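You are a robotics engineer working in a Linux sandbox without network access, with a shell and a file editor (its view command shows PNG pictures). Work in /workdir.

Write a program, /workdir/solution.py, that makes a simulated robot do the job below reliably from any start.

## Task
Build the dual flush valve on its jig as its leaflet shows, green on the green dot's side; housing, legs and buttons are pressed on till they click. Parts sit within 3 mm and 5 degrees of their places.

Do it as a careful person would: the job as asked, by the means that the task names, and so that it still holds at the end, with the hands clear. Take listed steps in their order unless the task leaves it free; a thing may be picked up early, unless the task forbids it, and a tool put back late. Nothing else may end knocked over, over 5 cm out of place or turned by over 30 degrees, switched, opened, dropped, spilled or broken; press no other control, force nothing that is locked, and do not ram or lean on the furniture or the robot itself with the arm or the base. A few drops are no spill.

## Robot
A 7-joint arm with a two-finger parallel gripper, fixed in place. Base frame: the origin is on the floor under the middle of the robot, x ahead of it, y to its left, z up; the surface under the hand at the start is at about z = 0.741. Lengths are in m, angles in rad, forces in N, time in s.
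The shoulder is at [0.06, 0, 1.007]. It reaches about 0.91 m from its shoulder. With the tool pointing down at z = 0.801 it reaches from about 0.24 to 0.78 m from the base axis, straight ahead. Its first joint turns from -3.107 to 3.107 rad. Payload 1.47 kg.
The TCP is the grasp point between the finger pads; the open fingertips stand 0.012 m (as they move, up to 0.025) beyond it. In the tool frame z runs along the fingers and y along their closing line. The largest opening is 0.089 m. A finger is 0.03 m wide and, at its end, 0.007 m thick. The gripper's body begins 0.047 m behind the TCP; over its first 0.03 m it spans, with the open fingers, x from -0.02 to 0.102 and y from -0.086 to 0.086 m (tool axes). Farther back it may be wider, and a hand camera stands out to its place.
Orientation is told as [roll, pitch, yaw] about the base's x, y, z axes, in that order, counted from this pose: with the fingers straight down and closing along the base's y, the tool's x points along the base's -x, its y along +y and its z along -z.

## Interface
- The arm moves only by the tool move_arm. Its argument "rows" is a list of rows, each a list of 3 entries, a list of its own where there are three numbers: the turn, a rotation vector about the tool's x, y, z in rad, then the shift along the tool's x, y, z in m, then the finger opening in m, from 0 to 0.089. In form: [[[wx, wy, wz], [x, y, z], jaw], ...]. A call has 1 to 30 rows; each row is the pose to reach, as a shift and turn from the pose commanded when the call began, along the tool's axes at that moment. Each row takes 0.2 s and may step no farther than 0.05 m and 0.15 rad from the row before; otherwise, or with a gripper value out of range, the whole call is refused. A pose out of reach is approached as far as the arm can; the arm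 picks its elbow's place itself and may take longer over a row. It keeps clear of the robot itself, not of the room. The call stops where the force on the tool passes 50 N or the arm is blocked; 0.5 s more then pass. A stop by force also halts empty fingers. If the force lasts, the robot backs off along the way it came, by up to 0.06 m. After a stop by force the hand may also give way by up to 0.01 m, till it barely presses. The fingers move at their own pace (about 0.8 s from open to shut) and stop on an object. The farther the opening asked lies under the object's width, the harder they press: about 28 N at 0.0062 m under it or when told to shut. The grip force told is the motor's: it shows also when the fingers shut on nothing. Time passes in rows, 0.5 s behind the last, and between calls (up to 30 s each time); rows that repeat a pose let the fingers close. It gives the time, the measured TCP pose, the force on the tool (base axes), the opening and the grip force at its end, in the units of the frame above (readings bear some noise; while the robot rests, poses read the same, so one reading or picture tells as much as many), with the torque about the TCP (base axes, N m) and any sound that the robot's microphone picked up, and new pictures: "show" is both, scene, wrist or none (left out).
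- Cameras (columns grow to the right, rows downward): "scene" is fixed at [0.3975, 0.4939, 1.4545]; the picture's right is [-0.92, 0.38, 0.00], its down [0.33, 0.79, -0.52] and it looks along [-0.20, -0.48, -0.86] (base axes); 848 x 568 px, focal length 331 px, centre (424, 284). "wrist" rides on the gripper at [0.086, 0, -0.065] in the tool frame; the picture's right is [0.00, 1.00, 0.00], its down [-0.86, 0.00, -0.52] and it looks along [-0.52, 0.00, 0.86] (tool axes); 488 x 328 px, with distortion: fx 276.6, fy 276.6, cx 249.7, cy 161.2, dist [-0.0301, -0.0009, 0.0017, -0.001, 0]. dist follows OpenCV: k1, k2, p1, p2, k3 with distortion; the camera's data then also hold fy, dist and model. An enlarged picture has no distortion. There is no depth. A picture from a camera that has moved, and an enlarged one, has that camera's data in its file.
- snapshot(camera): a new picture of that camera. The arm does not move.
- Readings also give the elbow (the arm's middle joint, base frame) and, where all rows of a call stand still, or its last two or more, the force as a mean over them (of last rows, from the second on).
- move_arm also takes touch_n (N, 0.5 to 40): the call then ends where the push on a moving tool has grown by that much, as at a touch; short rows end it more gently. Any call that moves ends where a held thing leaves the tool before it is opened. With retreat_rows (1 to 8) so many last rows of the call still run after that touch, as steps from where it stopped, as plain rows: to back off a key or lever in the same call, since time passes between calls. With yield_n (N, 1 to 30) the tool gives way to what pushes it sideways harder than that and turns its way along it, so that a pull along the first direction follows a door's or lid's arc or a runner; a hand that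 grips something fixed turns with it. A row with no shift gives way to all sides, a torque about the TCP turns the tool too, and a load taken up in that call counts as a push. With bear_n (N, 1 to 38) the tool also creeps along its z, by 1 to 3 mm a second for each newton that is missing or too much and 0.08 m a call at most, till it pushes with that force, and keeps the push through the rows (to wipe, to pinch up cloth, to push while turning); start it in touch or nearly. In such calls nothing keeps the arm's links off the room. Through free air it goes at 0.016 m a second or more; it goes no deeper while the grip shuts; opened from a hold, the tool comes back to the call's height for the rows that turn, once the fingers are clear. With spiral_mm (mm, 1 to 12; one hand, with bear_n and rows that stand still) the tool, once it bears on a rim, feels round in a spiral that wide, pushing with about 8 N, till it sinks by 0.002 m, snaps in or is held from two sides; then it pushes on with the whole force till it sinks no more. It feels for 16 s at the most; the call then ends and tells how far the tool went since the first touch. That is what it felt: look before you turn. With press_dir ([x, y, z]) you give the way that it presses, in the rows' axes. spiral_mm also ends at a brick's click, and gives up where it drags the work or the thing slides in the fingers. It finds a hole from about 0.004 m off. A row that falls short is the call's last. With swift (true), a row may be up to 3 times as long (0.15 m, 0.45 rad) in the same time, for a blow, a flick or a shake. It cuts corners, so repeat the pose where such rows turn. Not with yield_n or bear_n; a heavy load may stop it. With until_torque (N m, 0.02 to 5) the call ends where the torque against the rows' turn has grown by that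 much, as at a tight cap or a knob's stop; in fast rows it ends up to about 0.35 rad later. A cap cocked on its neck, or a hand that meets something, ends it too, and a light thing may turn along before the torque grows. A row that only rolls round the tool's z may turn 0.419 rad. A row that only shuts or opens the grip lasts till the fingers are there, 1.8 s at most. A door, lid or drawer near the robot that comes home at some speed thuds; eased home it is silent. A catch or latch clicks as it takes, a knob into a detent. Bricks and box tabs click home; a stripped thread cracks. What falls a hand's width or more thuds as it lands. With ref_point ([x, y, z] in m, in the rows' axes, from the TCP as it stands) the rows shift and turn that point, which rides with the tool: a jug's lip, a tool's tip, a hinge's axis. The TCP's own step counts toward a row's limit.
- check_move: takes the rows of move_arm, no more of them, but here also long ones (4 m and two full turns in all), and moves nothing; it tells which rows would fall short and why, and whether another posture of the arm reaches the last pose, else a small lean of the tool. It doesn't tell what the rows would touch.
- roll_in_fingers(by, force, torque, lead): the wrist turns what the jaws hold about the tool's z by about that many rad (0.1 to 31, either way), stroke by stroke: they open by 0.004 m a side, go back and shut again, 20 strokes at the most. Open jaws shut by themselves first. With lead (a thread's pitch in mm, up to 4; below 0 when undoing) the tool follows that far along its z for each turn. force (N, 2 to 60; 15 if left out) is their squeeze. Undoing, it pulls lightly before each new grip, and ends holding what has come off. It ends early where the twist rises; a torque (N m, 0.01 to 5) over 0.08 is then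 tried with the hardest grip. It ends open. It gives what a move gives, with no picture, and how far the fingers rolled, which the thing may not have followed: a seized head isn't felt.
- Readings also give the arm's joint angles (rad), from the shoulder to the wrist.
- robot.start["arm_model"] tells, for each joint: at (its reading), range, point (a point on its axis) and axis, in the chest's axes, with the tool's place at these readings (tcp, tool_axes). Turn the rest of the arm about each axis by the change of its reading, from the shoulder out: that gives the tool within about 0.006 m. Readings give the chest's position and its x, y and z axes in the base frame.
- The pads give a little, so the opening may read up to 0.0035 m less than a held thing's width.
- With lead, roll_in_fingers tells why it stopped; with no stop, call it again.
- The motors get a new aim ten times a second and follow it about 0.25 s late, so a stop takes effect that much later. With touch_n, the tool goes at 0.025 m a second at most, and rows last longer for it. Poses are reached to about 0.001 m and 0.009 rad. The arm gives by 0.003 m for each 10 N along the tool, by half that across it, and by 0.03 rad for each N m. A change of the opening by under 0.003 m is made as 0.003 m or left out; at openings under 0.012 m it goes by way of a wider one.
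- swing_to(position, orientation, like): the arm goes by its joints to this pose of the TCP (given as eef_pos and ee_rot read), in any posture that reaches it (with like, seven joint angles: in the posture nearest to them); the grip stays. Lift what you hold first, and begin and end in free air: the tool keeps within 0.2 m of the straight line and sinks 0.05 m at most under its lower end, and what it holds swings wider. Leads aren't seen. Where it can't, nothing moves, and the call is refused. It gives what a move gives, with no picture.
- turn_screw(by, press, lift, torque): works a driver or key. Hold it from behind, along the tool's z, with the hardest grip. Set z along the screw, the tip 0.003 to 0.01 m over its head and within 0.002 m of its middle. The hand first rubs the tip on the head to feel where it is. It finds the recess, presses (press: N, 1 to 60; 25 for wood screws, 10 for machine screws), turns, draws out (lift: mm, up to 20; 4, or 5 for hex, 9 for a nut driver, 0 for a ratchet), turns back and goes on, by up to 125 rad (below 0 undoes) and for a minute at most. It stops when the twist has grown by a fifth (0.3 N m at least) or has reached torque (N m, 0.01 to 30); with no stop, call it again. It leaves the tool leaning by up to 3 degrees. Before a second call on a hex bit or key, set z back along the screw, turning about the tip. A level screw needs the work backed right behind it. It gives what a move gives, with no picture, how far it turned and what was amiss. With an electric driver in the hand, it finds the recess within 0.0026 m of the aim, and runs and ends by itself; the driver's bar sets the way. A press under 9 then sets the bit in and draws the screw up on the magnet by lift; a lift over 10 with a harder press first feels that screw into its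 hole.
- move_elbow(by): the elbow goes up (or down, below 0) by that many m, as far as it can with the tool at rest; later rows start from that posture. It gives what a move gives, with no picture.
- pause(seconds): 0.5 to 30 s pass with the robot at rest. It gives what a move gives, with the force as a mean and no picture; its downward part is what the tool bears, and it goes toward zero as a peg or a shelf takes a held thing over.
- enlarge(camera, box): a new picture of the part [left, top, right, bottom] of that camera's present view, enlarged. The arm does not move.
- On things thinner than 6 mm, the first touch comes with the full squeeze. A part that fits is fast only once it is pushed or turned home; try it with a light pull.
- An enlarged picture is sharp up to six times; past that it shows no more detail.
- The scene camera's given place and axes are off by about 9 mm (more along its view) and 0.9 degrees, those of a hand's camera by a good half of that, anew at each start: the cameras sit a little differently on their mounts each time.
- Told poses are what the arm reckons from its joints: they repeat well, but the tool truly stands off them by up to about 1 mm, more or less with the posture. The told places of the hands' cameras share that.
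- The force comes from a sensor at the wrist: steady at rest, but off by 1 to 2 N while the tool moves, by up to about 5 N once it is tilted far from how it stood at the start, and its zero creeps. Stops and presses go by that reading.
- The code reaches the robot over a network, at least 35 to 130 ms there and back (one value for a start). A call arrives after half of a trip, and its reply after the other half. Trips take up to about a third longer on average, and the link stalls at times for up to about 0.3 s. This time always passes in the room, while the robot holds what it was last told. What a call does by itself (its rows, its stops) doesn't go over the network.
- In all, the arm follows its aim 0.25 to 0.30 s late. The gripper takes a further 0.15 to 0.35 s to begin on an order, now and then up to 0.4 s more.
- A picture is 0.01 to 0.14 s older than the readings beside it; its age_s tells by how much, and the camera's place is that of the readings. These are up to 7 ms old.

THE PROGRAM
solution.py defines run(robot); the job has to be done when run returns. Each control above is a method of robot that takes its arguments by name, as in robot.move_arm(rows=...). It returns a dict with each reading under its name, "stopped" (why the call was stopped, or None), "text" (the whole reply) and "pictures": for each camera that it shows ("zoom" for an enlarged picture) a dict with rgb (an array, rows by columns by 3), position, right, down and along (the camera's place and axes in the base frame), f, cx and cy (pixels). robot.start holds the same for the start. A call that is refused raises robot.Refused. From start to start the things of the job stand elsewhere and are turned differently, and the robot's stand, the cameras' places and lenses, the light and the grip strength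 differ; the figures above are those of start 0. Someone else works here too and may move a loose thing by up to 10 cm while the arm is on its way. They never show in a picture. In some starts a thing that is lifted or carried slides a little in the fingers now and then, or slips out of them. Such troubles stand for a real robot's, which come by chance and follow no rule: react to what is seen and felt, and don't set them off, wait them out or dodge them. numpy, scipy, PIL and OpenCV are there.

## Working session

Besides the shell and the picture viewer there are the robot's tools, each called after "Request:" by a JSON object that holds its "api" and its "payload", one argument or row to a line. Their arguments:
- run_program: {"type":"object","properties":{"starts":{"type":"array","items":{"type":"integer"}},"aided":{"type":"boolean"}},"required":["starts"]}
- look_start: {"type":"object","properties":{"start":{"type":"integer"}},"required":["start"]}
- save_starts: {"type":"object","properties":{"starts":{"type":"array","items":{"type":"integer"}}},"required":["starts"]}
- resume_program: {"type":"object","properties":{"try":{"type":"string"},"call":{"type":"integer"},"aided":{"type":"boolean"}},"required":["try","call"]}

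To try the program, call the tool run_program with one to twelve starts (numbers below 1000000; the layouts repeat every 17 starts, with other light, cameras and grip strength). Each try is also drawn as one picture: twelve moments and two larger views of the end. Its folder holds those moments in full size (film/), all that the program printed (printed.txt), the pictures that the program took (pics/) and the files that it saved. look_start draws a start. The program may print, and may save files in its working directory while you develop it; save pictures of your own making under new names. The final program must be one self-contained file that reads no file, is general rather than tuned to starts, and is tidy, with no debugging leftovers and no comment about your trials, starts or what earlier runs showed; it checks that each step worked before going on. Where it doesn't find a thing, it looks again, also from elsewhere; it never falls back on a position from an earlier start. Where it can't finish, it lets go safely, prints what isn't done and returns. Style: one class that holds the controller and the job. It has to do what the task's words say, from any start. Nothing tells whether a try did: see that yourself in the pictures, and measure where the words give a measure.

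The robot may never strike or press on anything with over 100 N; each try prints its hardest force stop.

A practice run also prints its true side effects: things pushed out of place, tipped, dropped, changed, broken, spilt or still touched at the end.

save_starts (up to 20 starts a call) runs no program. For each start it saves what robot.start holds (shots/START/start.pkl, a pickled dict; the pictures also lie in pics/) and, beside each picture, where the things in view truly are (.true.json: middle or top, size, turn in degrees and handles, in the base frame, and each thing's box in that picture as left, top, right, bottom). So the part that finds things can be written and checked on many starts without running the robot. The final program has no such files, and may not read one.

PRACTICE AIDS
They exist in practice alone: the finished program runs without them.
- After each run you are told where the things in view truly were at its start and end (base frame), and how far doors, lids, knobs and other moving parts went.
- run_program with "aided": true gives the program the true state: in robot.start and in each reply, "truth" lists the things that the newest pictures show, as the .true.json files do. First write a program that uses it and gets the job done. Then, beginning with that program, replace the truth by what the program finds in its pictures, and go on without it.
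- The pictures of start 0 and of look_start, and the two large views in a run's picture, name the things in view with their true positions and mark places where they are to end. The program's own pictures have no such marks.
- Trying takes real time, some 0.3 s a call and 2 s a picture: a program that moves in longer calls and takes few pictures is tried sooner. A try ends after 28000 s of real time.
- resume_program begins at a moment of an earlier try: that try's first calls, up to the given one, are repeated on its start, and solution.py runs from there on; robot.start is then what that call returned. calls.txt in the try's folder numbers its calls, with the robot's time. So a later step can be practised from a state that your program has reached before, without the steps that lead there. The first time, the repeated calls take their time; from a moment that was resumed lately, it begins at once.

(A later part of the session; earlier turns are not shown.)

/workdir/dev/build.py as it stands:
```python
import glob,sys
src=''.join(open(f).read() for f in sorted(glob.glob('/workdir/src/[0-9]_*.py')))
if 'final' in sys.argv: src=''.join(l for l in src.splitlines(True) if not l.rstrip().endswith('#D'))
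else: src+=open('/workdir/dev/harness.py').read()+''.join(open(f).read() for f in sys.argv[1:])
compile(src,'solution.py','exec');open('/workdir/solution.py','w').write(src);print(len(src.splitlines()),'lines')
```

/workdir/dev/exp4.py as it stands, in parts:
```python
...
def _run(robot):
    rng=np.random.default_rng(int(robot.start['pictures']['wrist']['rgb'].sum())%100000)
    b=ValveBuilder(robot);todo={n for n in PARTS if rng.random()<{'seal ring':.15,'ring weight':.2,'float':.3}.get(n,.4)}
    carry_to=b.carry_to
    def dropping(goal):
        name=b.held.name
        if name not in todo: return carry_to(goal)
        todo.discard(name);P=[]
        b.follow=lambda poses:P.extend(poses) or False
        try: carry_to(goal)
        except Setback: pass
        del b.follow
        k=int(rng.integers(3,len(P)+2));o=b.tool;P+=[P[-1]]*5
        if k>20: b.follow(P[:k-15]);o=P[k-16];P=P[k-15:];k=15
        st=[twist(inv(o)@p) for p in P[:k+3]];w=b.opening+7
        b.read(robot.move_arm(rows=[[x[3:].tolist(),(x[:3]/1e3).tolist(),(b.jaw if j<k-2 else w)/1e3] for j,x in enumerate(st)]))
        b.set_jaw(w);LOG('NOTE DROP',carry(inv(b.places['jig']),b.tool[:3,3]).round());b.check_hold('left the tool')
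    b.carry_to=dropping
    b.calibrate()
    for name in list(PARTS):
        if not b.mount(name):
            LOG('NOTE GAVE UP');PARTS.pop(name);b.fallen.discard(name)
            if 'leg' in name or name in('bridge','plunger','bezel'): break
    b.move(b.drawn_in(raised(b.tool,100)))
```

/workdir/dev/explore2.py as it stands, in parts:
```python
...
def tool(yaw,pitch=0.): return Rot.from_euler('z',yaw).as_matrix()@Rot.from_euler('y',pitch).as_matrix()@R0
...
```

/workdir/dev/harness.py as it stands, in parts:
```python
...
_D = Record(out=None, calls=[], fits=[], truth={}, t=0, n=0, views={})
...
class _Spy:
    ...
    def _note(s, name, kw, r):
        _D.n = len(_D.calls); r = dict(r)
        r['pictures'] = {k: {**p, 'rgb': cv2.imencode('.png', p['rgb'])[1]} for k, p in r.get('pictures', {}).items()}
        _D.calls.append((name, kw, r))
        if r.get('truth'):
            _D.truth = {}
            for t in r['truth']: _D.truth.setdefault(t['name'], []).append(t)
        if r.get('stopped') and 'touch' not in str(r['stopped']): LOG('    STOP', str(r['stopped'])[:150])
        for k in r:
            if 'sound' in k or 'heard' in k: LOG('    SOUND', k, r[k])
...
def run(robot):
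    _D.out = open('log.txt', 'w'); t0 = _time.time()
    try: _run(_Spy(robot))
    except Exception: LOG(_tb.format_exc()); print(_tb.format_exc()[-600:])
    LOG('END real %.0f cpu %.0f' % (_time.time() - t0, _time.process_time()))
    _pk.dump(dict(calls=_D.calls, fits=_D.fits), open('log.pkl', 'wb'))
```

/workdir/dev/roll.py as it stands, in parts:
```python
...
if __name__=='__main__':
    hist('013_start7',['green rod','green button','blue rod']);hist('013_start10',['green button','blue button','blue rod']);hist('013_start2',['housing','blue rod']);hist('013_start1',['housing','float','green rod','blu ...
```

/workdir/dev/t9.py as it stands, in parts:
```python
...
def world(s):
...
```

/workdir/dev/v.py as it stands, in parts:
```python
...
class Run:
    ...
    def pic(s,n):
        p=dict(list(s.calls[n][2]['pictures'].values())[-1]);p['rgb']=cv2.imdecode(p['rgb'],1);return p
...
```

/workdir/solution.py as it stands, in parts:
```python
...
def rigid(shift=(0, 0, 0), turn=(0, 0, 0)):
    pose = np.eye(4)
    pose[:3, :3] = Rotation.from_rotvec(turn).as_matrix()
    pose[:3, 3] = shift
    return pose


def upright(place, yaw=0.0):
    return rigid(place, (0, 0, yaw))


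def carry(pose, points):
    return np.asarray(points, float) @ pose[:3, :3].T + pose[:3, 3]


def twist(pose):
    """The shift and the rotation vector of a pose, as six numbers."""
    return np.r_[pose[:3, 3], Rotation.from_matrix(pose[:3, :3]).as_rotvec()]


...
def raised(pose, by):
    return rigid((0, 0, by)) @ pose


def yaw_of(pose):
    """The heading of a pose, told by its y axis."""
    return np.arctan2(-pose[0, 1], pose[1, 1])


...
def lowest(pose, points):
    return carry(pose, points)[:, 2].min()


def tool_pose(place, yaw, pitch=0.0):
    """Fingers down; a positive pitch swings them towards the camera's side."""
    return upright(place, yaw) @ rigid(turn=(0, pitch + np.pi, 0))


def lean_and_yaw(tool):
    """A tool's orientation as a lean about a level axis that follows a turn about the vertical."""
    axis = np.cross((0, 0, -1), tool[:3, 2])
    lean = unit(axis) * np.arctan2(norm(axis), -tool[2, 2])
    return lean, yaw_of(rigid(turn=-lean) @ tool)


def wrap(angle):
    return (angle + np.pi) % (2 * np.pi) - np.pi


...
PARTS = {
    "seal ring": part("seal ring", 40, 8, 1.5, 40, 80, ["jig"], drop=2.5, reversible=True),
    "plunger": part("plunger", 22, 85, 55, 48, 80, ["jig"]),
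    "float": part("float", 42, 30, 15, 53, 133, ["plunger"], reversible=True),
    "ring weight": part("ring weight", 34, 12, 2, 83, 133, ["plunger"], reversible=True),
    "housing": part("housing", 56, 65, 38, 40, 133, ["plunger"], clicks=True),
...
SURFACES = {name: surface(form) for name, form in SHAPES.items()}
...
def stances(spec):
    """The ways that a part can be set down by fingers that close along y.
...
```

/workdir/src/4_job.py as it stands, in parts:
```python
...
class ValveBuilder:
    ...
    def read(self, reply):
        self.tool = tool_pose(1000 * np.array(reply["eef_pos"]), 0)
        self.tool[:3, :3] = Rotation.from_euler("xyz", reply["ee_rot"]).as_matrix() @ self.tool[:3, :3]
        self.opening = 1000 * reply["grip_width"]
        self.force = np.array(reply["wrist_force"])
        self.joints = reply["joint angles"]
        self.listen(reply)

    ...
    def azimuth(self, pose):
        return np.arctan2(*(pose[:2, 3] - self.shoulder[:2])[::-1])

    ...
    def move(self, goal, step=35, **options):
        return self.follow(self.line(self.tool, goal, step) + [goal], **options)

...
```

Request:
{"api": "run_program", "payload": {
  "starts": [1,2,7,10,11,14],
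  "aided": true
}}

```text
start 1: the program ran to its end; ended at 42 s after 24 calls; force stops 0; side effects: none; picture: runs/014_start1/film.png
truly, at the start (base frame, m): seal ring middle [0.256, 0.439, 0.748], turned 172.0 degrees; plunger tube middle [0.098, 0.585, 0.787], turned 162.0 degrees; yellow float middle [0.216, 0.653, 0.759], turned 2.0 degrees; ring weight middle [0.396, 0.355, 0.75], turned -111.0 degrees; black bridge middle [0.488, 0.211, 0.752], turned 13.0 degrees; green push rod middle [0.607, 0.273, 0.786], turned -54.0 degrees; blue push rod middle [0.634, 0.235, 0.786], turned -54.0 degrees; button bezel middle [0.314, 0.311, 0.751], turned -13.0 degrees; valve housing middle [0.305, 0.568, 0.777], turned 33.0 degrees; bridge leg middle [0.554, 0.348, 0.812], turned -54.0 degrees; bridge leg middle [0.581, 0.31, 0.812], turned -54.0 degrees; large flush button middle [0.785, 0.343, 0.756], turned 123.0 degrees; small flush button middle [0.59, 0.402, 0.756], turned -73.0 degrees; drilled block middle [0.594, 0.291, 0.756], turned -54.0 degrees
truly, at the end (base frame, m): seal ring middle [0.256, 0.439, 0.748], turned 172.0 degrees; plunger tube middle [0.098, 0.585, 0.787], turned 162.0 degrees; yellow float middle [0.216, 0.653, 0.759], turned 2.0 degrees; ring weight middle [0.396, 0.355, 0.75], turned -111.0 degrees; black bridge middle [0.488, 0.211, 0.752], turned 13.0 degrees; green push rod middle [0.607, 0.273, 0.786], turned -54.0 degrees; button bezel middle [0.314, 0.311, 0.751], turned -13.0 degrees; valve housing middle [0.305, 0.568, 0.777], turned 33.0 degrees; bridge leg middle [0.554, 0.348, 0.812], turned -54.0 degrees; bridge leg middle [0.581, 0.31, 0.812], turned -54.0 degrees; small flush button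 middle [0.59, 0.402, 0.756], turned -73.0 degrees; leaflet middle [0.451, 0.736, 0.877], turned -45.0 degrees; valve base middle [0.452, 0.468, 0.784], turned -43.0 degrees
truly, parts that move: bench vice screw bar turns from 0 (shut) to 200 (open) degrees: 0 at the start, 0 to 0 on the way, 0 at the end

  File "solution.py", line 1549, in locate
    self.survey()
    ~~~~~~~~~~~^^
  File "solution.py", line 1339, in survey
    self.hover(carry(bench, (*spot, 0)), 490)
    ~~~~~~~~~~^^^^^^^^^^^^^^^^^^^^^^^^^^^^^^^
  File "solution.py", line 1210, in hover
    self.travel(tool)
    ~~~~~~~~~~~^^^^^^
  File "solution.py", line 987, in travel
    self.raise_elbow()
    ~~~~~~~~~~~~~~~~^^
  File "solution.py", line 892, in raise_elbow
    q, t, was = np.array(self.joints), _D.calls[-1][2]["time_s"], self.tool  #D
                                       ~~~~~~~~~~~~~~~^^^^^^^^^^
KeyError: 'time_s'

start 2: the program ran to its end; ended at 25 s after 14 calls; force stops 0; side effects: none; picture: runs/014_start2/film.png
truly, at the start (base frame, m): seal ring middle [0.204, 0.457, 0.735], turned -168.0 degrees; plunger tube middle [0.341, 0.632, 0.773], turned -173.0 degrees; yellow float middle [0.292, 0.536, 0.746], turned 168.0 degrees; ring weight middle [0.398, 0.29, 0.737], turned 7.0 degrees; black bridge middle [0.683, 0.437, 0.739], turned 146.0 degrees; green push rod middle [0.634, 0.309, 0.772], turned -43.0 degrees; blue push rod middle [0.667, 0.278, 0.772], turned -43.0 degrees; button bezel middle [0.324, 0.397, 0.737], turned -29.0 degrees; valve housing middle [0.217, 0.682, 0.763], turned -28.0 degrees; bridge leg middle [0.567, 0.372, 0.799], turned -43.0 degrees; bridge leg middle [0.6, 0.341, 0.799], turned -43.0 degrees; large flush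 button middle [0.536, 0.219, 0.743], turned 53.0 degrees; small flush button middle [0.332, 0.314, 0.743], turned 109.0 degrees; drilled block middle [0.617, 0.325, 0.742], turned -43.0 degrees; valve base middle [0.429, 0.488, 0.771], turned -41.0 degrees
truly, at the end (base frame, m): seal ring middle [0.204, 0.457, 0.735], turned -168.0 degrees; plunger tube middle [0.341, 0.632, 0.773], turned -173.0 degrees; yellow float middle [0.292, 0.536, 0.746], turned 168.0 degrees; ring weight middle [0.398, 0.29, 0.737], turned 7.0 degrees; black bridge middle [0.683, 0.437, 0.739], turned 146.0 degrees; button bezel middle [0.324, 0.397, 0.737], turned -29.0 degrees; valve housing middle [0.217, 0.682, 0.763], turned -28.0 degrees; bridge leg middle [0.567, 0.372, 0.799], turned -43.0 degrees; bridge leg middle [0.6, 0.341, 0.799], turned -43.0 degrees; large flush button middle [0.536, 0.219, 0.743], turned 53.0 degrees; small flush button middle [0.332, 0.314, 0.743], turned 109.0 degrees; valve base middle [0.429, 0.488, 0.771], turned -41.0 degrees; leaflet middle [0.474, 0.712, 0.864], turned -39.0 degrees; bench vice screw bar middle [0.696, 0.551, 0.897], turned to 0.0 degrees (shut 0.0, open 200.0); drilled block middle [0.617, 0.325, 0.742], turned -43.0 degrees; bench vice jaw middle [0.745, 0.607, 0.921], slid to 0.0 (shut 0.0, open 0.08)
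truly, parts that move: bench vice screw bar turns from 0 (shut) to 200 (open) degrees: 0 at the start, 0 to 0 on the way, 0 at the end; bench vice jaw slides from 0 (shut) to 80 (open) mm: 0 at the start, 0 to 0 on the way, 0 at the end

  File "solution.py", line 1549, in locate
    self.survey()
    ~~~~~~~~~~~^^
  File "solution.py", line 1339, in survey
    self.hover(carry(bench, (*spot, 0)), 490)
    ~~~~~~~~~~^^^^^^^^^^^^^^^^^^^^^^^^^^^^^^^
  File "solution.py", line 1210, in hover
    self.travel(tool)
    ~~~~~~~~~~~^^^^^^
  File "solution.py", line 987, in travel
    self.raise_elbow()
    ~~~~~~~~~~~~~~~~^^
  File "solution.py", line 892, in raise_elbow
    q, t, was = np.array(self.joints), _D.calls[-1][2]["time_s"], self.tool  #D
                                       ~~~~~~~~~~~~~~~^^^^^^^^^^
KeyError: 'time_s'

start 7: the program ran to its end; ended at 24 s after 14 calls; force stops 0; side effects: none; picture: runs/014_start7/film.png
truly, at the start (base frame, m): seal ring middle [0.419, 0.292, 0.751], turned 8.0 degrees; plunger tube middle [0.258, 0.678, 0.79], turned 4.0 degrees; yellow float middle [0.313, 0.57, 0.762], turned 121.0 degrees; ring weight middle [0.435, 0.573, 0.753], turned -38.0 degrees; black bridge middle [0.544, 0.294, 0.755], turned -129.0 degrees; green push rod middle [0.697, 0.318, 0.789], turned -30.0 degrees; blue push rod middle [0.737, 0.295, 0.789], turned -30.0 degrees; button bezel middle [0.593, 0.19, 0.754], turned -27.0 degrees; valve housing middle [0.346, 0.474, 0.78], turned -31.0 degrees; bridge leg middle [0.617, 0.364, 0.815], turned -30.0 degrees; bridge leg middle [0.657, 0.341, 0.815], turned -30.0 degrees; large flush button middle [0.68, 0.125, 0.759], turned -73.0 degrees; small flush button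 middle [0.645, 0.241, 0.759], turned 88.0 degrees
truly, at the end (base frame, m): seal ring middle [0.419, 0.292, 0.751], turned 8.0 degrees; plunger tube middle [0.258, 0.678, 0.79], turned 4.0 degrees; yellow float middle [0.313, 0.57, 0.762], turned 121.0 degrees; ring weight middle [0.435, 0.573, 0.753], turned -38.0 degrees; black bridge middle [0.544, 0.294, 0.755], turned -129.0 degrees; green push rod middle [0.697, 0.318, 0.789], turned -30.0 degrees; blue push rod middle [0.737, 0.295, 0.789], turned -30.0 degrees; button bezel middle [0.593, 0.19, 0.754], turned -27.0 degrees; valve housing middle [0.346, 0.474, 0.78], turned -31.0 degrees; bridge leg middle [0.617, 0.364, 0.815], turned -30.0 degrees; bridge leg middle [0.657, 0.341, 0.815], turned -30.0 degrees; large flush button middle [0.68, 0.125, 0.759], turned -73.0 degrees; small flush button middle [0.645, 0.241, 0.759], turned 88.0 degrees; valve base middle [0.507, 0.432, 0.787], turned -45.0 degrees; drilled block middle [0.677, 0.329, 0.759], turned -30.0 degrees; leaflet middle [0.541, 0.693, 0.88], turned -47.0 degrees
truly, parts that move: bench vice screw bar turns from 0 (shut) to 200 (open) degrees: 0 at the start, 0 to 0 on the way, 0 at the end

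  File "solution.py", line 1549, in locate
    self.survey()
    ~~~~~~~~~~~^^
  File "solution.py", line 1339, in survey
    self.hover(carry(bench, (*spot, 0)), 490)
    ~~~~~~~~~~^^^^^^^^^^^^^^^^^^^^^^^^^^^^^^^
  File "solution.py", line 1210, in hover
    self.travel(tool)
    ~~~~~~~~~~~^^^^^^
  File "solution.py", line 987, in travel
    self.raise_elbow()
    ~~~~~~~~~~~~~~~~^^
  File "solution.py", line 892, in raise_elbow
    q, t, was = np.array(self.joints), _D.calls[-1][2]["time_s"], self.tool  #D
                                       ~~~~~~~~~~~~~~~^^^^^^^^^^
KeyError: 'time_s'

start 10: the program ran to its end; ended at 43 s after 24 calls; force stops 0; side effects: none; picture: runs/014_start10/film.png
truly, at the start (base frame, m): seal ring middle [0.45, 0.293, 0.752], turned -172.0 degrees; plunger tube middle [0.237, 0.488, 0.791], turned 115.0 degrees; yellow float middle [0.207, 0.374, 0.763], turned 141.0 degrees; ring weight middle [0.203, 0.549, 0.754], turned -6.0 degrees; black bridge middle [0.314, 0.261, 0.756], turned -53.0 degrees; green push rod middle [0.584, 0.29, 0.789], turned -87.0 degrees; blue push rod middle [0.587, 0.244, 0.789], turned -87.0 degrees; button bezel middle [0.36, 0.128, 0.754], turned -61.0 degrees; valve housing middle [0.066, 0.546, 0.78], turned 110.0 degrees; bridge leg middle [0.579, 0.381, 0.816], turned -87.0 degrees; bridge leg middle [0.582, 0.336, 0.816], turned -87.0 degrees; large flush button middle [0.454, 0.121, 0.76], turned 8.0 degrees; small flush button middle [0.416, 0.198, 0.76], turned -34.0 degrees; valve insert middle [0.609, -0.015, 0.771], turned -50.0 degrees; flow meter middle [0.652, 0.021, 0.789], turned -50.0 degrees; valve insert middle [0.644, -0.057, 0.771], turned -50.0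 degrees
truly, at the end (base frame, m): seal ring middle [0.45, 0.293, 0.752], turned -172.0 degrees; plunger tube middle [0.237, 0.488, 0.791], turned 115.0 degrees; yellow float middle [0.207, 0.374, 0.763], turned 141.0 degrees; ring weight middle [0.203, 0.549, 0.754], turned -6.0 degrees; black bridge middle [0.314, 0.261, 0.756], turned -53.0 degrees; green push rod middle [0.584, 0.29, 0.789], turned -87.0 degrees; blue push rod middle [0.587, 0.244, 0.789], turned -87.0 degrees; button bezel middle [0.36, 0.128, 0.754], turned -61.0 degrees; valve housing middle [0.066, 0.546, 0.78], turned 110.0 degrees; bridge leg middle [0.579, 0.381, 0.816], turned -87.0 degrees; bridge leg middle [0.582, 0.336, 0.816], turned -87.0 degrees; large flush button middle [0.454, 0.121, 0.76], turned 8.0 degrees; small flush button middle [0.416, 0.198, 0.76], turned -34.0 degrees; leaflet middle [0.386, 0.645, 0.881], turned -50.0 degrees; valve base middle [0.352, 0.392, 0.788], turned -50.0 degrees
truly, parts that move: bench vice screw bar turns from 0 (shut) to 200 (open) degrees: 0 at the start, 0 to 0 on the way, 0 at the end; bench vice jaw slides from 0 (shut) to 80 (open) mm: 0 at the start, 0 to 0 on the way, 0 at the end

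  File "solution.py", line 1549, in locate
    self.survey()
    ~~~~~~~~~~~^^
  File "solution.py", line 1339, in survey
    self.hover(carry(bench, (*spot, 0)), 490)
    ~~~~~~~~~~^^^^^^^^^^^^^^^^^^^^^^^^^^^^^^^
  File "solution.py", line 1210, in hover
    self.travel(tool)
    ~~~~~~~~~~~^^^^^^
  File "solution.py", line 987, in travel
    self.raise_elbow()
    ~~~~~~~~~~~~~~~~^^
  File "solution.py", line 892, in raise_elbow
    q, t, was = np.array(self.joints), _D.calls[-1][2]["time_s"], self.tool  #D
                                       ~~~~~~~~~~~~~~~^^^^^^^^^^
KeyError: 'time_s'

start 11: the program ran to its end; ended at 24 s after 14 calls; force stops 0; side effects: none; picture: runs/014_start11/film.png
truly, at the start (base frame, m): seal ring middle [0.342, 0.58, 0.751], turned 173.0 degrees; plunger tube middle [0.24, 0.497, 0.79], turned 132.0 degrees; yellow float middle [0.139, 0.512, 0.762], turned -35.0 degrees; ring weight middle [0.262, 0.405, 0.753], turned 140.0 degrees; black bridge middle [0.58, 0.087, 0.755], turned 159.0 degrees; green push rod middle [0.58, 0.285, 0.789], turned -73.0 degrees; blue push rod middle [0.593, 0.241, 0.789], turned -73.0 degrees; button bezel middle [0.373, 0.304, 0.754], turned 120.0 degrees; valve housing middle [0.195, 0.681, 0.78], turned 171.0 degrees; bridge leg middle [0.553, 0.373, 0.815], turned -73.0 degrees; bridge leg middle [0.566, 0.329, 0.815], turned -73.0 degrees; large flush button middle [0.47, 0.286, 0.759], turned -82.0 degrees; small flush button middle [0.767, 0.375, 0.759], turned 52.0 degrees; valve insert middle [0.696, 0.043, 0.77], turned -50.0 degrees; flow meter middle [0.739, 0.078, 0.789], turned -50.0 degrees; valve insert middle [0.732, 0.0, 0.77], turned -50.0 degrees
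truly, at the end (base frame, m): seal ring middle [0.342, 0.58, 0.751], turned 173.0 degrees; plunger tube middle [0.24, 0.497, 0.79], turned 132.0 degrees; yellow float middle [0.139, 0.512, 0.762], turned -35.0 degrees; ring weight middle [0.262, 0.405, 0.753], turned 140.0 degrees; black bridge middle [0.58, 0.087, 0.755], turned 159.0 degrees; green push rod middle [0.58, 0.285, 0.789], turned -73.0 degrees; blue push rod middle [0.593, 0.241, 0.789], turned -73.0 degrees; button bezel middle [0.373, 0.304, 0.754], turned 120.0 degrees; valve housing middle [0.195, 0.681, 0.78], turned 171.0 degrees; bridge leg middle [0.553, 0.373, 0.815], turned -73.0 degrees; bridge leg middle [0.566, 0.329, 0.815], turned -73.0 degrees; large flush button middle [0.47, 0.286, 0.759], turned -82.0 degrees; small flush button middle [0.767, 0.375, 0.759], turned 52.0 degrees; valve base middle [0.439, 0.449, 0.787], turned -50.0 degrees; leaflet middle [0.511, 0.679, 0.88], turned -52.0 degrees; drilled block middle [0.573, 0.307, 0.759], turned -73.0 degrees
truly, parts that move: bench vice screw bar turns from 0 (shut) to 200 (open) degrees: 0 at the start, 0 to 0 on the way, 0 at the end

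  File "solution.py", line 1549, in locate
    self.survey()
    ~~~~~~~~~~~^^
  File "solution.py", line 1339, in survey
    self.hover(carry(bench, (*spot, 0)), 490)
    ~~~~~~~~~~^^^^^^^^^^^^^^^^^^^^^^^^^^^^^^^
  File "solution.py", line 1210, in hover
    self.travel(tool)
    ~~~~~~~~~~~^^^^^^
  File "solution.py", line 987, in travel
    self.raise_elbow()
    ~~~~~~~~~~~~~~~~^^
  File "solution.py", line 892, in raise_elbow
    q, t, was = np.array(self.joints), _D.calls[-1][2]["time_s"], self.tool  #D
                                       ~~~~~~~~~~~~~~~^^^^^^^^^^
KeyError: 'time_s'

start 14: the program ran to its end; ended at 25 s after 14 calls; force stops 0; side effects: none; picture: runs/014_start14/film.png
truly, at the start (base frame, m): seal ring middle [0.339, 0.282, 0.745], turned -93.0 degrees; plunger tube middle [0.176, 0.5, 0.784], turned 106.0 degrees; yellow float middle [0.249, 0.367, 0.756], turned 95.0 degrees; ring weight middle [0.216, 0.439, 0.747], turned -59.0 degrees; black bridge middle [0.612, 0.095, 0.749], turned 121.0 degrees; green push rod middle [0.563, 0.285, 0.783], turned -46.0 degrees; blue push rod middle [0.596, 0.252, 0.783], turned -46.0 degrees; button bezel middle [0.622, 0.387, 0.748], turned -54.0 degrees; valve housing middle [0.093, 0.57, 0.774], turned 119.0 degrees; bridge leg middle [0.499, 0.351, 0.809], turned -46.0 degrees; bridge leg middle [0.531, 0.318, 0.809], turned -46.0 degrees; large flush button middle [0.368, 0.222, 0.753], turned 77.0 degrees; small flush button middle [0.451, 0.152, 0.753], turned 110.0 degrees; valve base middle [0.405, 0.415, 0.781], turned -45.0 degrees
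truly, at the end (base frame, m): seal ring middle [0.339, 0.282, 0.745], turned -93.0 degrees; plunger tube middle [0.176, 0.5, 0.784], turned 106.0 degrees; yellow float middle [0.249, 0.367, 0.756], turned 95.0 degrees; ring weight middle [0.216, 0.439, 0.747], turned -59.0 degrees; black bridge middle [0.612, 0.095, 0.749], turned 121.0 degrees; green push rod middle [0.563, 0.285, 0.783], turned -46.0 degrees; blue push rod middle [0.596, 0.252, 0.783], turned -46.0 degrees; button bezel middle [0.622, 0.387, 0.748], turned -54.0 degrees; valve housing middle [0.093, 0.57, 0.774], turned 119.0 degrees; bridge leg middle [0.499, 0.351, 0.809], turned -46.0 degrees; bridge leg middle [0.531, 0.318, 0.809], turned -46.0 degrees; large flush button middle [0.368, 0.222, 0.753], turned 77.0 degrees; small flush button middle [0.451, 0.152, 0.753], turned 110.0 degrees; valve base middle [0.405, 0.415, 0.781], turned -45.0 degrees; leaflet middle [0.454, 0.635, 0.874], turned -48.0 degrees; drilled block middle [0.547, 0.302, 0.753], turned -46.0 degrees
truly, parts that move: bench vice screw bar turns from 0 (shut) to 200 (open) degrees: 0 at the start, 0 to 0 on the way, 0 at the end

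  File "solution.py", line 1549, in locate
    self.survey()
    ~~~~~~~~~~~^^
  File "solution.py", line 1339, in survey
    self.hover(carry(bench, (*spot, 0)), 490)
    ~~~~~~~~~~^^^^^^^^^^^^^^^^^^^^^^^^^^^^^^^
  File "solution.py", line 1210, in hover
    self.travel(tool)
    ~~~~~~~~~~~^^^^^^
  File "solution.py", line 987, in travel
    self.raise_elbow()
    ~~~~~~~~~~~~~~~~^^
  File "solution.py", line 892, in raise_elbow
    q, t, was = np.array(self.joints), _D.calls[-1][2]["time_s"], self.tool  #D
                                       ~~~~~~~~~~~~~~~^^^^^^^^^^
KeyError: 'time_s'
```

```bash
cd /workdir/dev; sed -i 's/_D.calls\[-1\]\[2\]\["time_s"\]/_D.t/g' ../src/4_job.py; sed -i "s/        _D.calls.append((name, kw, r))/        _D.calls.append((name, kw, r)); _D.t = r.get('time_s', _D.t)/; s/format_exc()\[-600:\]/format_exc()[-120:]/" harness.py
cat > mock.py <<'E'
# kinematic mock with stubbed vision: only catches crashes in the job logic.  usage: mock.py [script]
import core,sys,pickle
from core import *
sys.argv,args=sys.argv[:1],sys.argv[1:]
LOG0=core.LOG
from t9 import world
from v import Run
core.LOG=lambda *a: a[0][:4] in('SETB','NOTE') and print(*[x for x in a if isinstance(x,str)][:2],end='; ')
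W=world(1);r=Run('013_start1');st=dict(r.calls[0][2]);st['pictures']={'wrist':{**st['pictures']['wrist'],'rgb':cv2.imdecode(st['pictures']['wrist']['rgb'],1)}};pic=r.pic(3) if r.calls[3][0]=='enlarge' else r.pic([c[0] for c in r.calls].index('enlarge'))
B=[];init=ValveBuilder.__init__
def __init__(s,robot): init(s,robot);B.append(s)
ValveBuilder.__init__=__init__
rng=np.random.default_rng(0)
class Robot:
    start=st
    class Refused(Exception): pass
    def rep(s,T,w):
        return dict(eef_pos=T[:3,3]/1e3,ee_rot=Rotation.from_matrix((T@inv(tool_pose((0,0,0),0)))[:3,:3]).as_euler('xyz'),grip_width=w,wrist_force=[0,0,0],stopped=None,grasp_force=0,time_s=0,heard='snap' if rng.random()<.1 else None,**{'joint angles':[0,0,rng.choice([0,0,0,.6,2]),0,0,0,-wrap(lean_and_yaw(T)[1]-B[0].azimuth(T)-np.pi)]})
    def move_arm(s,rows,**k):
        P=[np.eye(4)]+[rigid(np.array(x[1])*1e3,x[0]) for x in rows];assert 0<len(rows)<=30
        for a,b in zip(P,P[1:]): d=twist(inv(a)@b);assert norm(d[:3])<=50 and norm(d[3:])<=.15,d
        f=sys._getframe();w=rows[-1][2]
        while f and f.f_code.co_name!='pick': f=f.f_back
        if B[0].held: w=B[0].held.opening/1e3
        elif f: w=max(w,f.f_locals['grip'].stance.width/1e3-.001)
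        return s.rep(B[0].tool@P[-1],w)
    def move_elbow(s,by): return s.rep(B[0].tool,B[0].opening/1e3)
    def swing_to(s,position,orientation,like):
        o=s.rep(B[0].tool,B[0].opening/1e3);assert np.allclose(o['ee_rot'],orientation);return o
    def pause(s,seconds): return s.move_elbow(0)
    def enlarge(s,**k): return dict(pictures=dict(zoom=pic))
def calibrate(s): s.places.update(jig=W.places['jig'],bench=W.places['jig']);s.table=W.table;s.white=np.ones(3)*200;s.jaw=89;s.move(tool_pose(carry(W.places['jig'],(0,0,250)),yaw_of(W.places['jig'])))
def spot(s,name,views):
    s.places[name]=W.places[name]
    if name=='block': s.places.update({n:W.places[n] for n in PARTS if PARTS[n].peg and n not in s.mounted|s.fallen})
ValveBuilder.calibrate=calibrate;ValveBuilder.spot=spot
core.find_leaflet=lambda *a:Record(pose=W.places['leaflet'])
core.fit=lambda views,form,pose,*a,**k:Record(pose=pose,support=.9 if rng.random()>.03 else .1,share=1,count=9)
F={}
def ff(name,*a):
    f=sys._getframe(1)
    if f.f_code.co_name=='search':
        S=list(stances(PARTS[name]));p=W.places['jig']@upright((rng.uniform(-40,40),rng.uniform(-110,-90),0),rng.choice([0,1.57,1]))@(S[1] if PARTS[name].peg else rng.choice(S)).pose@inv(PARTS[name].middle);F[name]=raised(p,W.table-lowest(p,SURFACES[name]))
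    return Record(pose=F[name],merit=1,support=1,share=1)
core.find_fallen=ff
insp=ValveBuilder.inspect
def inspect(s,name,*a):
    if name in s.places: F[name]=s.places[name]
    return insp(s,name,*a)
ValveBuilder.inspect=inspect
for a in args: exec(open(a).read(),core.__dict__)
core._run(core._Spy(Robot()));print('calls',len(core._D.calls))
E
time python3 mock.py exp4.py 2>&1 | sed 's/NOTE swing; //g; s/NOTE //g' | tail -20 | cut -c1-1800; python3 -m pyflakes ../solution.py | head
```

```text
the seal ring is no longer where it was
SETBACK; DROP; the ring weight slipped out of the fingers
SETBACK; search ring weight; inspect ring weight; DROP; the first leg slipped out of the fingers
SETBACK; search first leg; inspect first leg; DROP; the second leg slipped out of the fingers
SETBACK; search second leg; inspect second leg; the hand cannot get at the second leg
SETBACK; inspect second leg; the hand cannot get at the second leg
SETBACK; inspect second leg; the hand cannot get at the second leg
SETBACK; inspect second leg; the hand cannot get at the second leg
SETBACK; GAVE UP; calls 286
real	0m20.940s
user	0m20.982s
sys	0m0.204s
python3.13: No module named pyflakes
```

```bash
cd /workdir/dev; sed -i 's/rng.uniform(-40,40),rng.uniform(-110,-90)/rng.uniform(-180,-160),rng.uniform(-110,-90)/' mock.py; python3 mock.py exp4.py 2>&1 | sed 's/NOTE swing; //g; s/NOTE //g' | tail -8 | cut -c1-800;  python3 mock.py | tail -2 | cut -c1-300; python3 build.py exp4.py
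```

```text
the seal ring is no longer where it was
SETBACK; DROP; the ring weight slipped out of the fingers
SETBACK; search ring weight; inspect ring weight; DROP; the first leg slipped out of the fingers
SETBACK; search first leg; inspect first leg; DROP; the second leg slipped out of the fingers
SETBACK; search second leg; inspect second leg; DROP; the green rod slipped out of the fingers
SETBACK; sits s0.90 v1.00 d(-0.00 0.00 0.00|0 0 0); DROP; the blue button slipped out of the fingers
SETBACK; search blue button; inspect blue button; inspect blue button; inspect blue button; calls 473
SETBACK; The valve is built.
calls 271
1679 lines
```

Request:
{"api": "run_program", "payload": {
  "starts": [1,2,7,10,11,14],
  "aided": true
}}

```text
start 1: the program ran to its end; ended at 992 s after 558 calls; force stops 0; side effects: none; picture: runs/015_start1/film.png
truly, at the start (base frame, m): seal ring middle [0.256, 0.439, 0.748], turned 172.0 degrees; plunger tube middle [0.098, 0.585, 0.787], turned 162.0 degrees; yellow float middle [0.216, 0.653, 0.759], turned 2.0 degrees; ring weight middle [0.396, 0.355, 0.75], turned -111.0 degrees; black bridge middle [0.488, 0.211, 0.752], turned 13.0 degrees; green push rod middle [0.607, 0.273, 0.786], turned -54.0 degrees; blue push rod middle [0.634, 0.235, 0.786], turned -54.0 degrees; button bezel middle [0.314, 0.311, 0.751], turned -13.0 degrees; valve housing middle [0.305, 0.568, 0.777], turned 33.0 degrees; bridge leg middle [0.554, 0.348, 0.812], turned -54.0 degrees; bridge leg middle [0.581, 0.31, 0.812], turned -54.0 degrees; large flush button middle [0.785, 0.343, 0.756], turned 123.0 degrees; small flush button middle [0.59, 0.402, 0.756], turned -73.0 degrees; drilled block middle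 [0.594, 0.291, 0.756], turned -54.0 degrees
truly, at the end (base frame, m): plunger tube middle [0.453, 0.468, 0.835], turned 124.0 degrees; black bridge middle [0.452, 0.469, 0.897], turned -43.0 degrees; button bezel middle [0.452, 0.47, 0.912], turned -43.0 degrees; valve housing middle [0.452, 0.468, 0.817], turned 9.0 degrees; bridge leg middle [0.421, 0.497, 0.847], turned -30.0 degrees; bridge leg middle [0.483, 0.438, 0.847], turned -154.0 degrees; large flush button middle [0.439, 0.481, 0.924], turned -151.0 degrees; small flush button middle [0.466, 0.457, 0.924], turned -120.0 degrees; bench vice screw bar middle [0.721, 0.521, 0.91], turned to 0.0 degrees (shut 0.0, open 200.0); valve base middle [0.452, 0.468, 0.784], turned -43.0 degrees; bench vice jaw middle [0.772, 0.575, 0.934], slid to 0.0 (shut 0.0, open 0.08); leaflet middle [0.451, 0.736, 0.877], turned -45.0 degrees; drilled block middle [0.593, 0.291, 0.756], turned -54.0 degrees
truly, parts that move: bench vice screw bar turns from 0 (shut) to 200 (open) degrees: 0 at the start, 0 to 0 on the way, 0 at the end; bench vice jaw slides from 0 (shut) to 80 (open) mm: 0 at the start, 0 to 0 on the way, 0 at the end; brown spares box right front ear turns from 90 (shut) to 0 (open) degrees: -0 at the start, -0 to -0 on the way, -0 at the end; brown spares box right side turns from 90 (shut) to 0 (open) degrees: -0 at the start, -0 to -0 on the way, -0 at the end; brown spares box wall top turns from 90 (shut) to 0 (open) degrees: -0 at the start, -0 to -0 on the way, -0 at the end; brown spares box right back ear turns from 90 (shut) to 0 (open) degrees: 0 at the start, 0 to 0 on the way, 0 at the end
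the ring weight slipped out of the fingers
the first leg slipped out of the fingers
the second leg slipped out of the fingers
the green rod slipped out of the fingers
the blue button slipped out of the fingers

start 2: the program ran to its end; ended at 841 s after 461 calls; force stops 0; side effects: none; picture: runs/015_start2/film.png
truly, at the start (base frame, m): seal ring middle [0.204, 0.457, 0.735], turned -168.0 degrees; plunger tube middle [0.341, 0.632, 0.773], turned -173.0 degrees; yellow float middle [0.292, 0.536, 0.746], turned 168.0 degrees; ring weight middle [0.398, 0.29, 0.737], turned 7.0 degrees; black bridge middle [0.683, 0.437, 0.739], turned 146.0 degrees; green push rod middle [0.634, 0.309, 0.772], turned -43.0 degrees; blue push rod middle [0.667, 0.278, 0.772], turned -43.0 degrees; button bezel middle [0.324, 0.397, 0.737], turned -29.0 degrees; valve housing middle [0.217, 0.682, 0.763], turned -28.0 degrees; bridge leg middle [0.567, 0.372, 0.799], turned -43.0 degrees; bridge leg middle [0.6, 0.341, 0.799], turned -43.0 degrees; large flush button middle [0.536, 0.219, 0.743], turned 53.0 degrees; small flush button middle [0.332, 0.314, 0.743], turned 109.0 degrees; drilled block middle [0.617, 0.325, 0.742], turned -43.0 degrees; valve base middle [0.429, 0.488, 0.771], turned -41.0 degrees
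truly, at the end (base frame, m): plunger tube middle [0.429, 0.488, 0.821], turned 169.0 degrees; black bridge middle [0.429, 0.488, 0.884], turned -42.0 degrees; button bezel middle [0.428, 0.489, 0.898], turned -42.0 degrees; valve housing middle [0.429, 0.488, 0.803], turned -64.0 degrees; bridge leg middle [0.397, 0.516, 0.834], turned 154.0 degrees; bridge leg middle [0.461, 0.46, 0.834], turned 152.0 degrees; large flush button middle [0.416, 0.499, 0.911], turned 77.0 degrees; small flush button middle [0.443, 0.476, 0.911], turned -168.0 degrees; bench vice screw bar middle [0.696, 0.551, 0.897], turned to 0.0 degrees (shut 0.0, open 200.0); valve base middle [0.429, 0.488, 0.771], turned -41.0 degrees; leaflet middle [0.474, 0.712, 0.864], turned -39.0 degrees; bench vice jaw middle [0.745, 0.607, 0.921], slid to 0.0 (shut 0.0, open 0.08); drilled block middle [0.618, 0.325, 0.742], turned -43.0 degrees
truly, parts that move: bench vice screw bar turns from 0 (shut) to 200 (open) degrees: 0 at the start, 0 to 0 on the way, 0 at the end; bench vice jaw slides from 0 (shut) to 80 (open) mm: 0 at the start, 0 to 0 on the way, 0 at the end; brown spares box right front ear turns from 90 (shut) to 0 (open) degrees: -0 at the start, -0 to -0 on the way, -0 at the end; brown spares box right side turns from 90 (shut) to 0 (open) degrees: -0 at the start, -0 to -0 on the way, -0 at the end; brown spares box right back ear turns from 90 (shut) to 0 (open) degrees: 0 at the start, 0 to 0 on the way, 0 at the end; brown spares box front wall turns from 90 (shut) to 0 (open) degrees: -0 at the start, -0 to -0 on the way, -0 at the end; brown spares box right lid wing turns from 90 (shut) to 0 (open) degrees: 0 at the start, 0 to 0 on the way, 0 at the end
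the housing slipped out of the fingers
the blue rod slipped out of the fingers
the blue button slipped out of the fingers

start 7: the program ran to its end; ended at 1324 s after 758 calls; force stops 0; side effects: none; picture: runs/015_start7/film.png
truly, at the start (base frame, m): seal ring middle [0.419, 0.292, 0.751], turned 8.0 degrees; plunger tube middle [0.258, 0.678, 0.79], turned 4.0 degrees; yellow float middle [0.313, 0.57, 0.762], turned 121.0 degrees; ring weight middle [0.435, 0.573, 0.753], turned -38.0 degrees; black bridge middle [0.544, 0.294, 0.755], turned -129.0 degrees; green push rod middle [0.697, 0.318, 0.789], turned -30.0 degrees; blue push rod middle [0.737, 0.295, 0.789], turned -30.0 degrees; button bezel middle [0.593, 0.19, 0.754], turned -27.0 degrees; valve housing middle [0.346, 0.474, 0.78], turned -31.0 degrees; bridge leg middle [0.617, 0.364, 0.815], turned -30.0 degrees; bridge leg middle [0.657, 0.341, 0.815], turned -30.0 degrees; large flush button middle [0.68, 0.125, 0.759], turned -73.0 degrees; small flush button middle [0.645, 0.241, 0.759], turned 88.0 degrees
truly, at the end (base frame, m): plunger tube middle [0.506, 0.433, 0.838], turned 118.0 degrees; black bridge middle [0.507, 0.432, 0.9], turned -45.0 degrees; button bezel middle [0.507, 0.433, 0.915], turned -45.0 degrees; valve housing middle [0.507, 0.432, 0.82], turned -55.0 degrees; bridge leg middle [0.477, 0.463, 0.85], turned 165.0 degrees; bridge leg middle [0.537, 0.401, 0.85], turned -16.0 degrees; large flush button middle [0.495, 0.446, 0.927], turned -43.0 degrees; small flush button middle [0.637, 0.296, 0.757], turned -73.0 degrees; valve insert middle [0.797, 0.048, 0.77], turned -45.0 degrees; valve insert middle [0.836, 0.009, 0.77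], turned -45.0 degrees; flow meter middle [0.837, 0.088, 0.789], turned -45.0 degrees; drilled block middle [0.856, 0.029, 0.757], turned -45.0 degrees; valve insert middle [0.874, -0.03, 0.77], turned -45.0 degrees; flow meter middle [0.875, 0.048, 0.789], turned -45.0 degrees; flow meter middle [0.914, 0.009, 0.789], turned -45.0 degrees; drilled block middle [0.677, 0.329, 0.759], turned -30.0 degrees
truly, parts that move: bench vice screw bar turns from 0 (shut) to 200 (open) degrees: 0 at the start, 0 to 0 on the way, 0 at the end; bench vice jaw slides from 0 (shut) to 80 (open) mm: 0 at the start, 0 to 0 on the way, 0 at the end; brown spares box right side turns from 90 (shut) to 0 (open) degrees: -0 at the start, -0 to -0 on the way, -0 at the end; brown spares box right back ear turns from 90 (shut) to 0 (open) degrees: 0 at the start, 0 to 0 on the way, 0 at the end; brown spares box right front ear turns from 90 (shut) to 0 (open) degrees: -0 at the start, -0 to -0 on the way, -0 at the end; brown spares box right lid wing turns from 90 (shut) to 0 (open) degrees: 0 at the start, 0 to 0 on the way, 0 at the end; brown spares box front wall turns from 90 (shut) to 0 (open) degrees: -0 at the start, -0 to -0 on the way, -0 at the end; brown spares box inner wall turns from 90 (shut) to 0 (open) degrees: 0 at the start, 0 to 0 on the way, 0 at the end
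the seal ring is no longer where it was
the plunger slipped out of the fingers
the housing slipped out of the fingers
the bridge slipped out of the fingers
the green rod slipped out of the fingers
the blue rod slipped out of the fingers
the bezel slipped out of the fingers
the green button did not click
the green button did not click
the green button did not click
the green button did not click
the blue button slipped out of the fingers
the blue button is no longer where it was
the blue button is no longer where it was
the blue button is no longer where it was
the blue button is no longer where it was

start 10: the program ran to its end; ended at 912 s after 492 calls; force stops 0; side effects: none; picture: runs/015_start10/film.png
truly, at the start (base frame, m): seal ring middle [0.45, 0.293, 0.752], turned -172.0 degrees; plunger tube middle [0.237, 0.488, 0.791], turned 115.0 degrees; yellow float middle [0.207, 0.374, 0.763], turned 141.0 degrees; ring weight middle [0.203, 0.549, 0.754], turned -6.0 degrees; black bridge middle [0.314, 0.261, 0.756], turned -53.0 degrees; green push rod middle [0.584, 0.29, 0.789], turned -87.0 degrees; blue push rod middle [0.587, 0.244, 0.789], turned -87.0 degrees; button bezel middle [0.36, 0.128, 0.754], turned -61.0 degrees; valve housing middle [0.066, 0.546, 0.78], turned 110.0 degrees; bridge leg middle [0.579, 0.381, 0.816], turned -87.0 degrees; bridge leg middle [0.582, 0.336, 0.816], turned -87.0 degrees; large flush button middle [0.454, 0.121, 0.76], turned 8.0 degrees; small flush button middle [0.416, 0.198, 0.76], turned -34.0 degrees; valve insert middle [0.609, -0.015, 0.771], turned -50.0 degrees; flow meter middle [0.652, 0.021, 0.789], turned -50.0 degrees; valve insert middle [0.644, -0.057, 0.771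], turned -50.0 degrees
truly, at the end (base frame, m): black bridge middle [0.352, 0.393, 0.901], turned -50.0 degrees; button bezel middle [0.352, 0.394, 0.916], turned -50.0 degrees; valve housing middle [0.352, 0.392, 0.821], turned 59.0 degrees; bridge leg middle [0.324, 0.425, 0.851], turned 160.0 degrees; bridge leg middle [0.379, 0.359, 0.851], turned 99.0 degrees; large flush button middle [0.341, 0.407, 0.928], turned 36.0 degrees; small flush button middle [0.363, 0.379, 0.928], turned 160.0 degrees; bench vice screw bar middle [0.625, 0.412, 0.914], turned to 0.0 degrees (shut 0.0, open 200.0); valve base middle [0.352, 0.392, 0.788], turned -50.0 degrees; bench vice jaw middle [0.683, 0.46, 0.938], slid to 0.0 (shut 0.0, open 0.08); leaflet middle [0.386, 0.645, 0.881], turned -50.0 degrees; drilled block middle [0.583, 0.313, 0.759], turned -87.0 degrees
truly, parts that move: bench vice screw bar turns from 0 (shut) to 200 (open) degrees: 0 at the start, 0 to 0 on the way, 0 at the end; bench vice jaw slides from 0 (shut) to 80 (open) mm: 0 at the start, 0 to 0 on the way, 0 at the end; brown spares box right side turns from 90 (shut) to 0 (open) degrees: -0 at the start, -0 to -0 on the way, -0 at the end; brown spares box right front ear turns from 90 (shut) to 0 (open) degrees: 0 at the start, 0 to 0 on the way, 0 at the end; brown spares box inner wall turns from 90 (shut) to 0 (open) degrees: 0 at the start, 0 to 0 on the way, 0 at the end; brown spares box wall top turns from 90 (shut) to 0 (open) degrees: 0 at the start, 0 to 0 on the way, 0 at the end; brown spares box front wall turns from 90 (shut) to 0 (open) degrees: -0 at the start, -0 to -0 on the way, -0 at the end
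the plunger slipped out of the fingers
the arm fell short of its goal
the housing slipped out of the fingers
the green rod slipped out of the fingers

start 11: the program ran to its end; ended at 1205 s after 523 calls; force stops 0; side effects: flush housing on the floor; picture: runs/015_start11/film.png
truly, at the start (base frame, m): seal ring middle [0.342, 0.58, 0.751], turned 173.0 degrees; plunger tube middle [0.24, 0.497, 0.79], turned 132.0 degrees; yellow float middle [0.139, 0.512, 0.762], turned -35.0 degrees; ring weight middle [0.262, 0.405, 0.753], turned 140.0 degrees; black bridge middle [0.58, 0.087, 0.755], turned 159.0 degrees; green push rod middle [0.58, 0.285, 0.789], turned -73.0 degrees; blue push rod middle [0.593, 0.241, 0.789], turned -73.0 degrees; button bezel middle [0.373, 0.304, 0.754], turned 120.0 degrees; valve housing middle [0.195, 0.681, 0.78], turned 171.0 degrees; bridge leg middle [0.553, 0.373, 0.815], turned -73.0 degrees; bridge leg middle [0.566, 0.329, 0.815], turned -73.0 degrees; large flush button middle [0.47, 0.286, 0.759], turned -82.0 degrees; small flush button middle [0.767, 0.375, 0.759], turned 52.0 degrees; valve insert middle [0.696, 0.043, 0.77], turned -50.0 degrees; flow meter middle [0.739, 0.078, 0.789], turned -50.0 degrees; valve insert middle [0.732, 0.0, 0.77], turned -50.0 degrees
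truly, at the end (base frame, m): seal ring middle [0.439, 0.449, 0.791], turned 81.0 degrees; plunger tube middle [0.439, 0.45, 0.838], turned 91.0 degrees; yellow float middle [0.439, 0.45, 0.815], turned -133.0 degrees; ring weight middle [0.439, 0.45, 0.836], turned 177.0 degrees; black bridge middle [0.58, 0.087, 0.755], turned 159.0 degrees; green push rod middle [0.58, 0.285, 0.789], turned -73.0 degrees; blue push rod middle [0.593, 0.241, 0.789], turned -73.0 degrees; button bezel middle [0.373, 0.305, 0.754], turned 120.0 degrees; bridge leg middle [0.411, 0.482, 0.85], turned 115.0 degrees; bridge leg middle [0.447, 0.334, 0.755], turned -76.0 degrees; large flush button middle [0.47, 0.286, 0.759], turned -82.0 degrees; small flush button middle [0.767, 0.375, 0.759], turned 52.0 degrees; valve base middle [0.439, 0.449, 0.787], turned -50.0 degrees; drilled block middle [0.573, 0.307, 0.759], turned -73.0 degrees; bench vice screw bar middle [0.713, 0.469, 0.913], turned to 0.0 degrees (shut 0.0, open 200.0); leaflet middle [0.511, 0.679, 0.88], turned -52.0 degrees
truly, parts that move: bench vice screw bar turns from 0 (shut) to 200 (open) degrees: 0 at the start, 0 to 0 on the way, 0 at the end; bench vice jaw slides from 0 (shut) to 80 (open) mm: 0 at the start, 0 to 0 on the way, 0 at the end; brown spares box right side turns from 90 (shut) to 0 (open) degrees: -0 at the start, -0 to -0 on the way, -0 at the end; brown spares box right front ear turns from 90 (shut) to 0 (open) degrees: -0 at the start, -0 to -0 on the way, -0 at the end; brown spares box inner wall turns from 90 (shut) to 0 (open) degrees: 0 at the start, 0 to 0 on the way, 0 at the end; brown spares box wall top turns from 90 (shut) to 0 (open) degrees: -0 at the start, -0 to -0 on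 the way, -0 at the end; brown spares box right back ear turns from 90 (shut) to 0 (open) degrees: 0 at the start, 0 to 0 on the way, 0 at the end; brown spares box right lid wing turns from 90 (shut) to 0 (open) degrees: 0 at the start, 0 to 0 on the way, 0 at the end
the seal ring slipped out of the fingers
the plunger slipped out of the fingers
the float slipped out of the fingers
the ring weight slipped out of the fingers
the housing slipped out of the fingers
the housing is nowhere to be seen
the housing is nowhere to be seen
the second leg slipped out of the fingers
the hand met something on its way to the second leg
the hand met something on its way to the second leg
the hand met something on its way to the second leg
the hand met something on its way to the second leg

start 14: the program ran to its end; ended at 497 s after 166 calls; force stops 0; side effects: flush plunger on the floor; picture: runs/015_start14/film.png
truly, at the start (base frame, m): seal ring middle [0.339, 0.282, 0.745], turned -93.0 degrees; plunger tube middle [0.176, 0.5, 0.784], turned 106.0 degrees; yellow float middle [0.249, 0.367, 0.756], turned 95.0 degrees; ring weight middle [0.216, 0.439, 0.747], turned -59.0 degrees; black bridge middle [0.612, 0.095, 0.749], turned 121.0 degrees; green push rod middle [0.563, 0.285, 0.783], turned -46.0 degrees; blue push rod middle [0.596, 0.252, 0.783], turned -46.0 degrees; button bezel middle [0.622, 0.387, 0.748], turned -54.0 degrees; valve housing middle [0.093, 0.57, 0.774], turned 119.0 degrees; bridge leg middle [0.499, 0.351, 0.809], turned -46.0 degrees; bridge leg middle [0.531, 0.318, 0.809], turned -46.0 degrees; large flush button middle [0.368, 0.222, 0.753], turned 77.0 degrees; small flush button middle [0.451, 0.152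, 0.753], turned 110.0 degrees; valve base middle [0.405, 0.415, 0.781], turned -45.0 degrees
truly, at the end (base frame, m): seal ring middle [0.406, 0.416, 0.785], turned -94.0 degrees; yellow float middle [0.249, 0.367, 0.756], turned 95.0 degrees; ring weight middle [0.216, 0.439, 0.747], turned -59.0 degrees; black bridge middle [0.612, 0.095, 0.749], turned 121.0 degrees; green push rod middle [0.563, 0.285, 0.783], turned -46.0 degrees; blue push rod middle [0.596, 0.252, 0.783], turned -46.0 degrees; button bezel middle [0.622, 0.387, 0.748], turned -54.0 degrees; valve housing middle [0.093, 0.57, 0.774], turned 119.0 degrees; bridge leg middle [0.499, 0.351, 0.809], turned -46.0 degrees; bridge leg middle [0.531, 0.318, 0.809], turned -46.0 degrees; large flush button middle [0.368, 0.222, 0.753], turned 77.0 degrees; small flush button middle [0.451, 0.152, 0.753], turned 110.0 degrees
truly, parts that move: bench vice screw bar turns from 0 (shut) to 200 (open) degrees: 0 at the start, 0 to 0 on the way, 0 at the end; bench vice jaw slides from 0 (shut) to 80 (open) mm: 0 at the start, 0 to 0 on the way, 0 at the end; brown spares box right front ear turns from 90 (shut) to 0 (open) degrees: -0 at the start, -0 to -0 on the way, -0 at the end; brown spares box right side turns from 90 (shut) to 0 (open) degrees: -0 at the start, -0 to -0 on the way, -0 at the end; brown spares box right back ear turns from 90 (shut) to 0 (open) degrees: 0 at the start, 0 to 0 on the way, 0 at the end
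the plunger slipped out of the fingers
the plunger is nowhere to be seen
the plunger is nowhere to be seen
```

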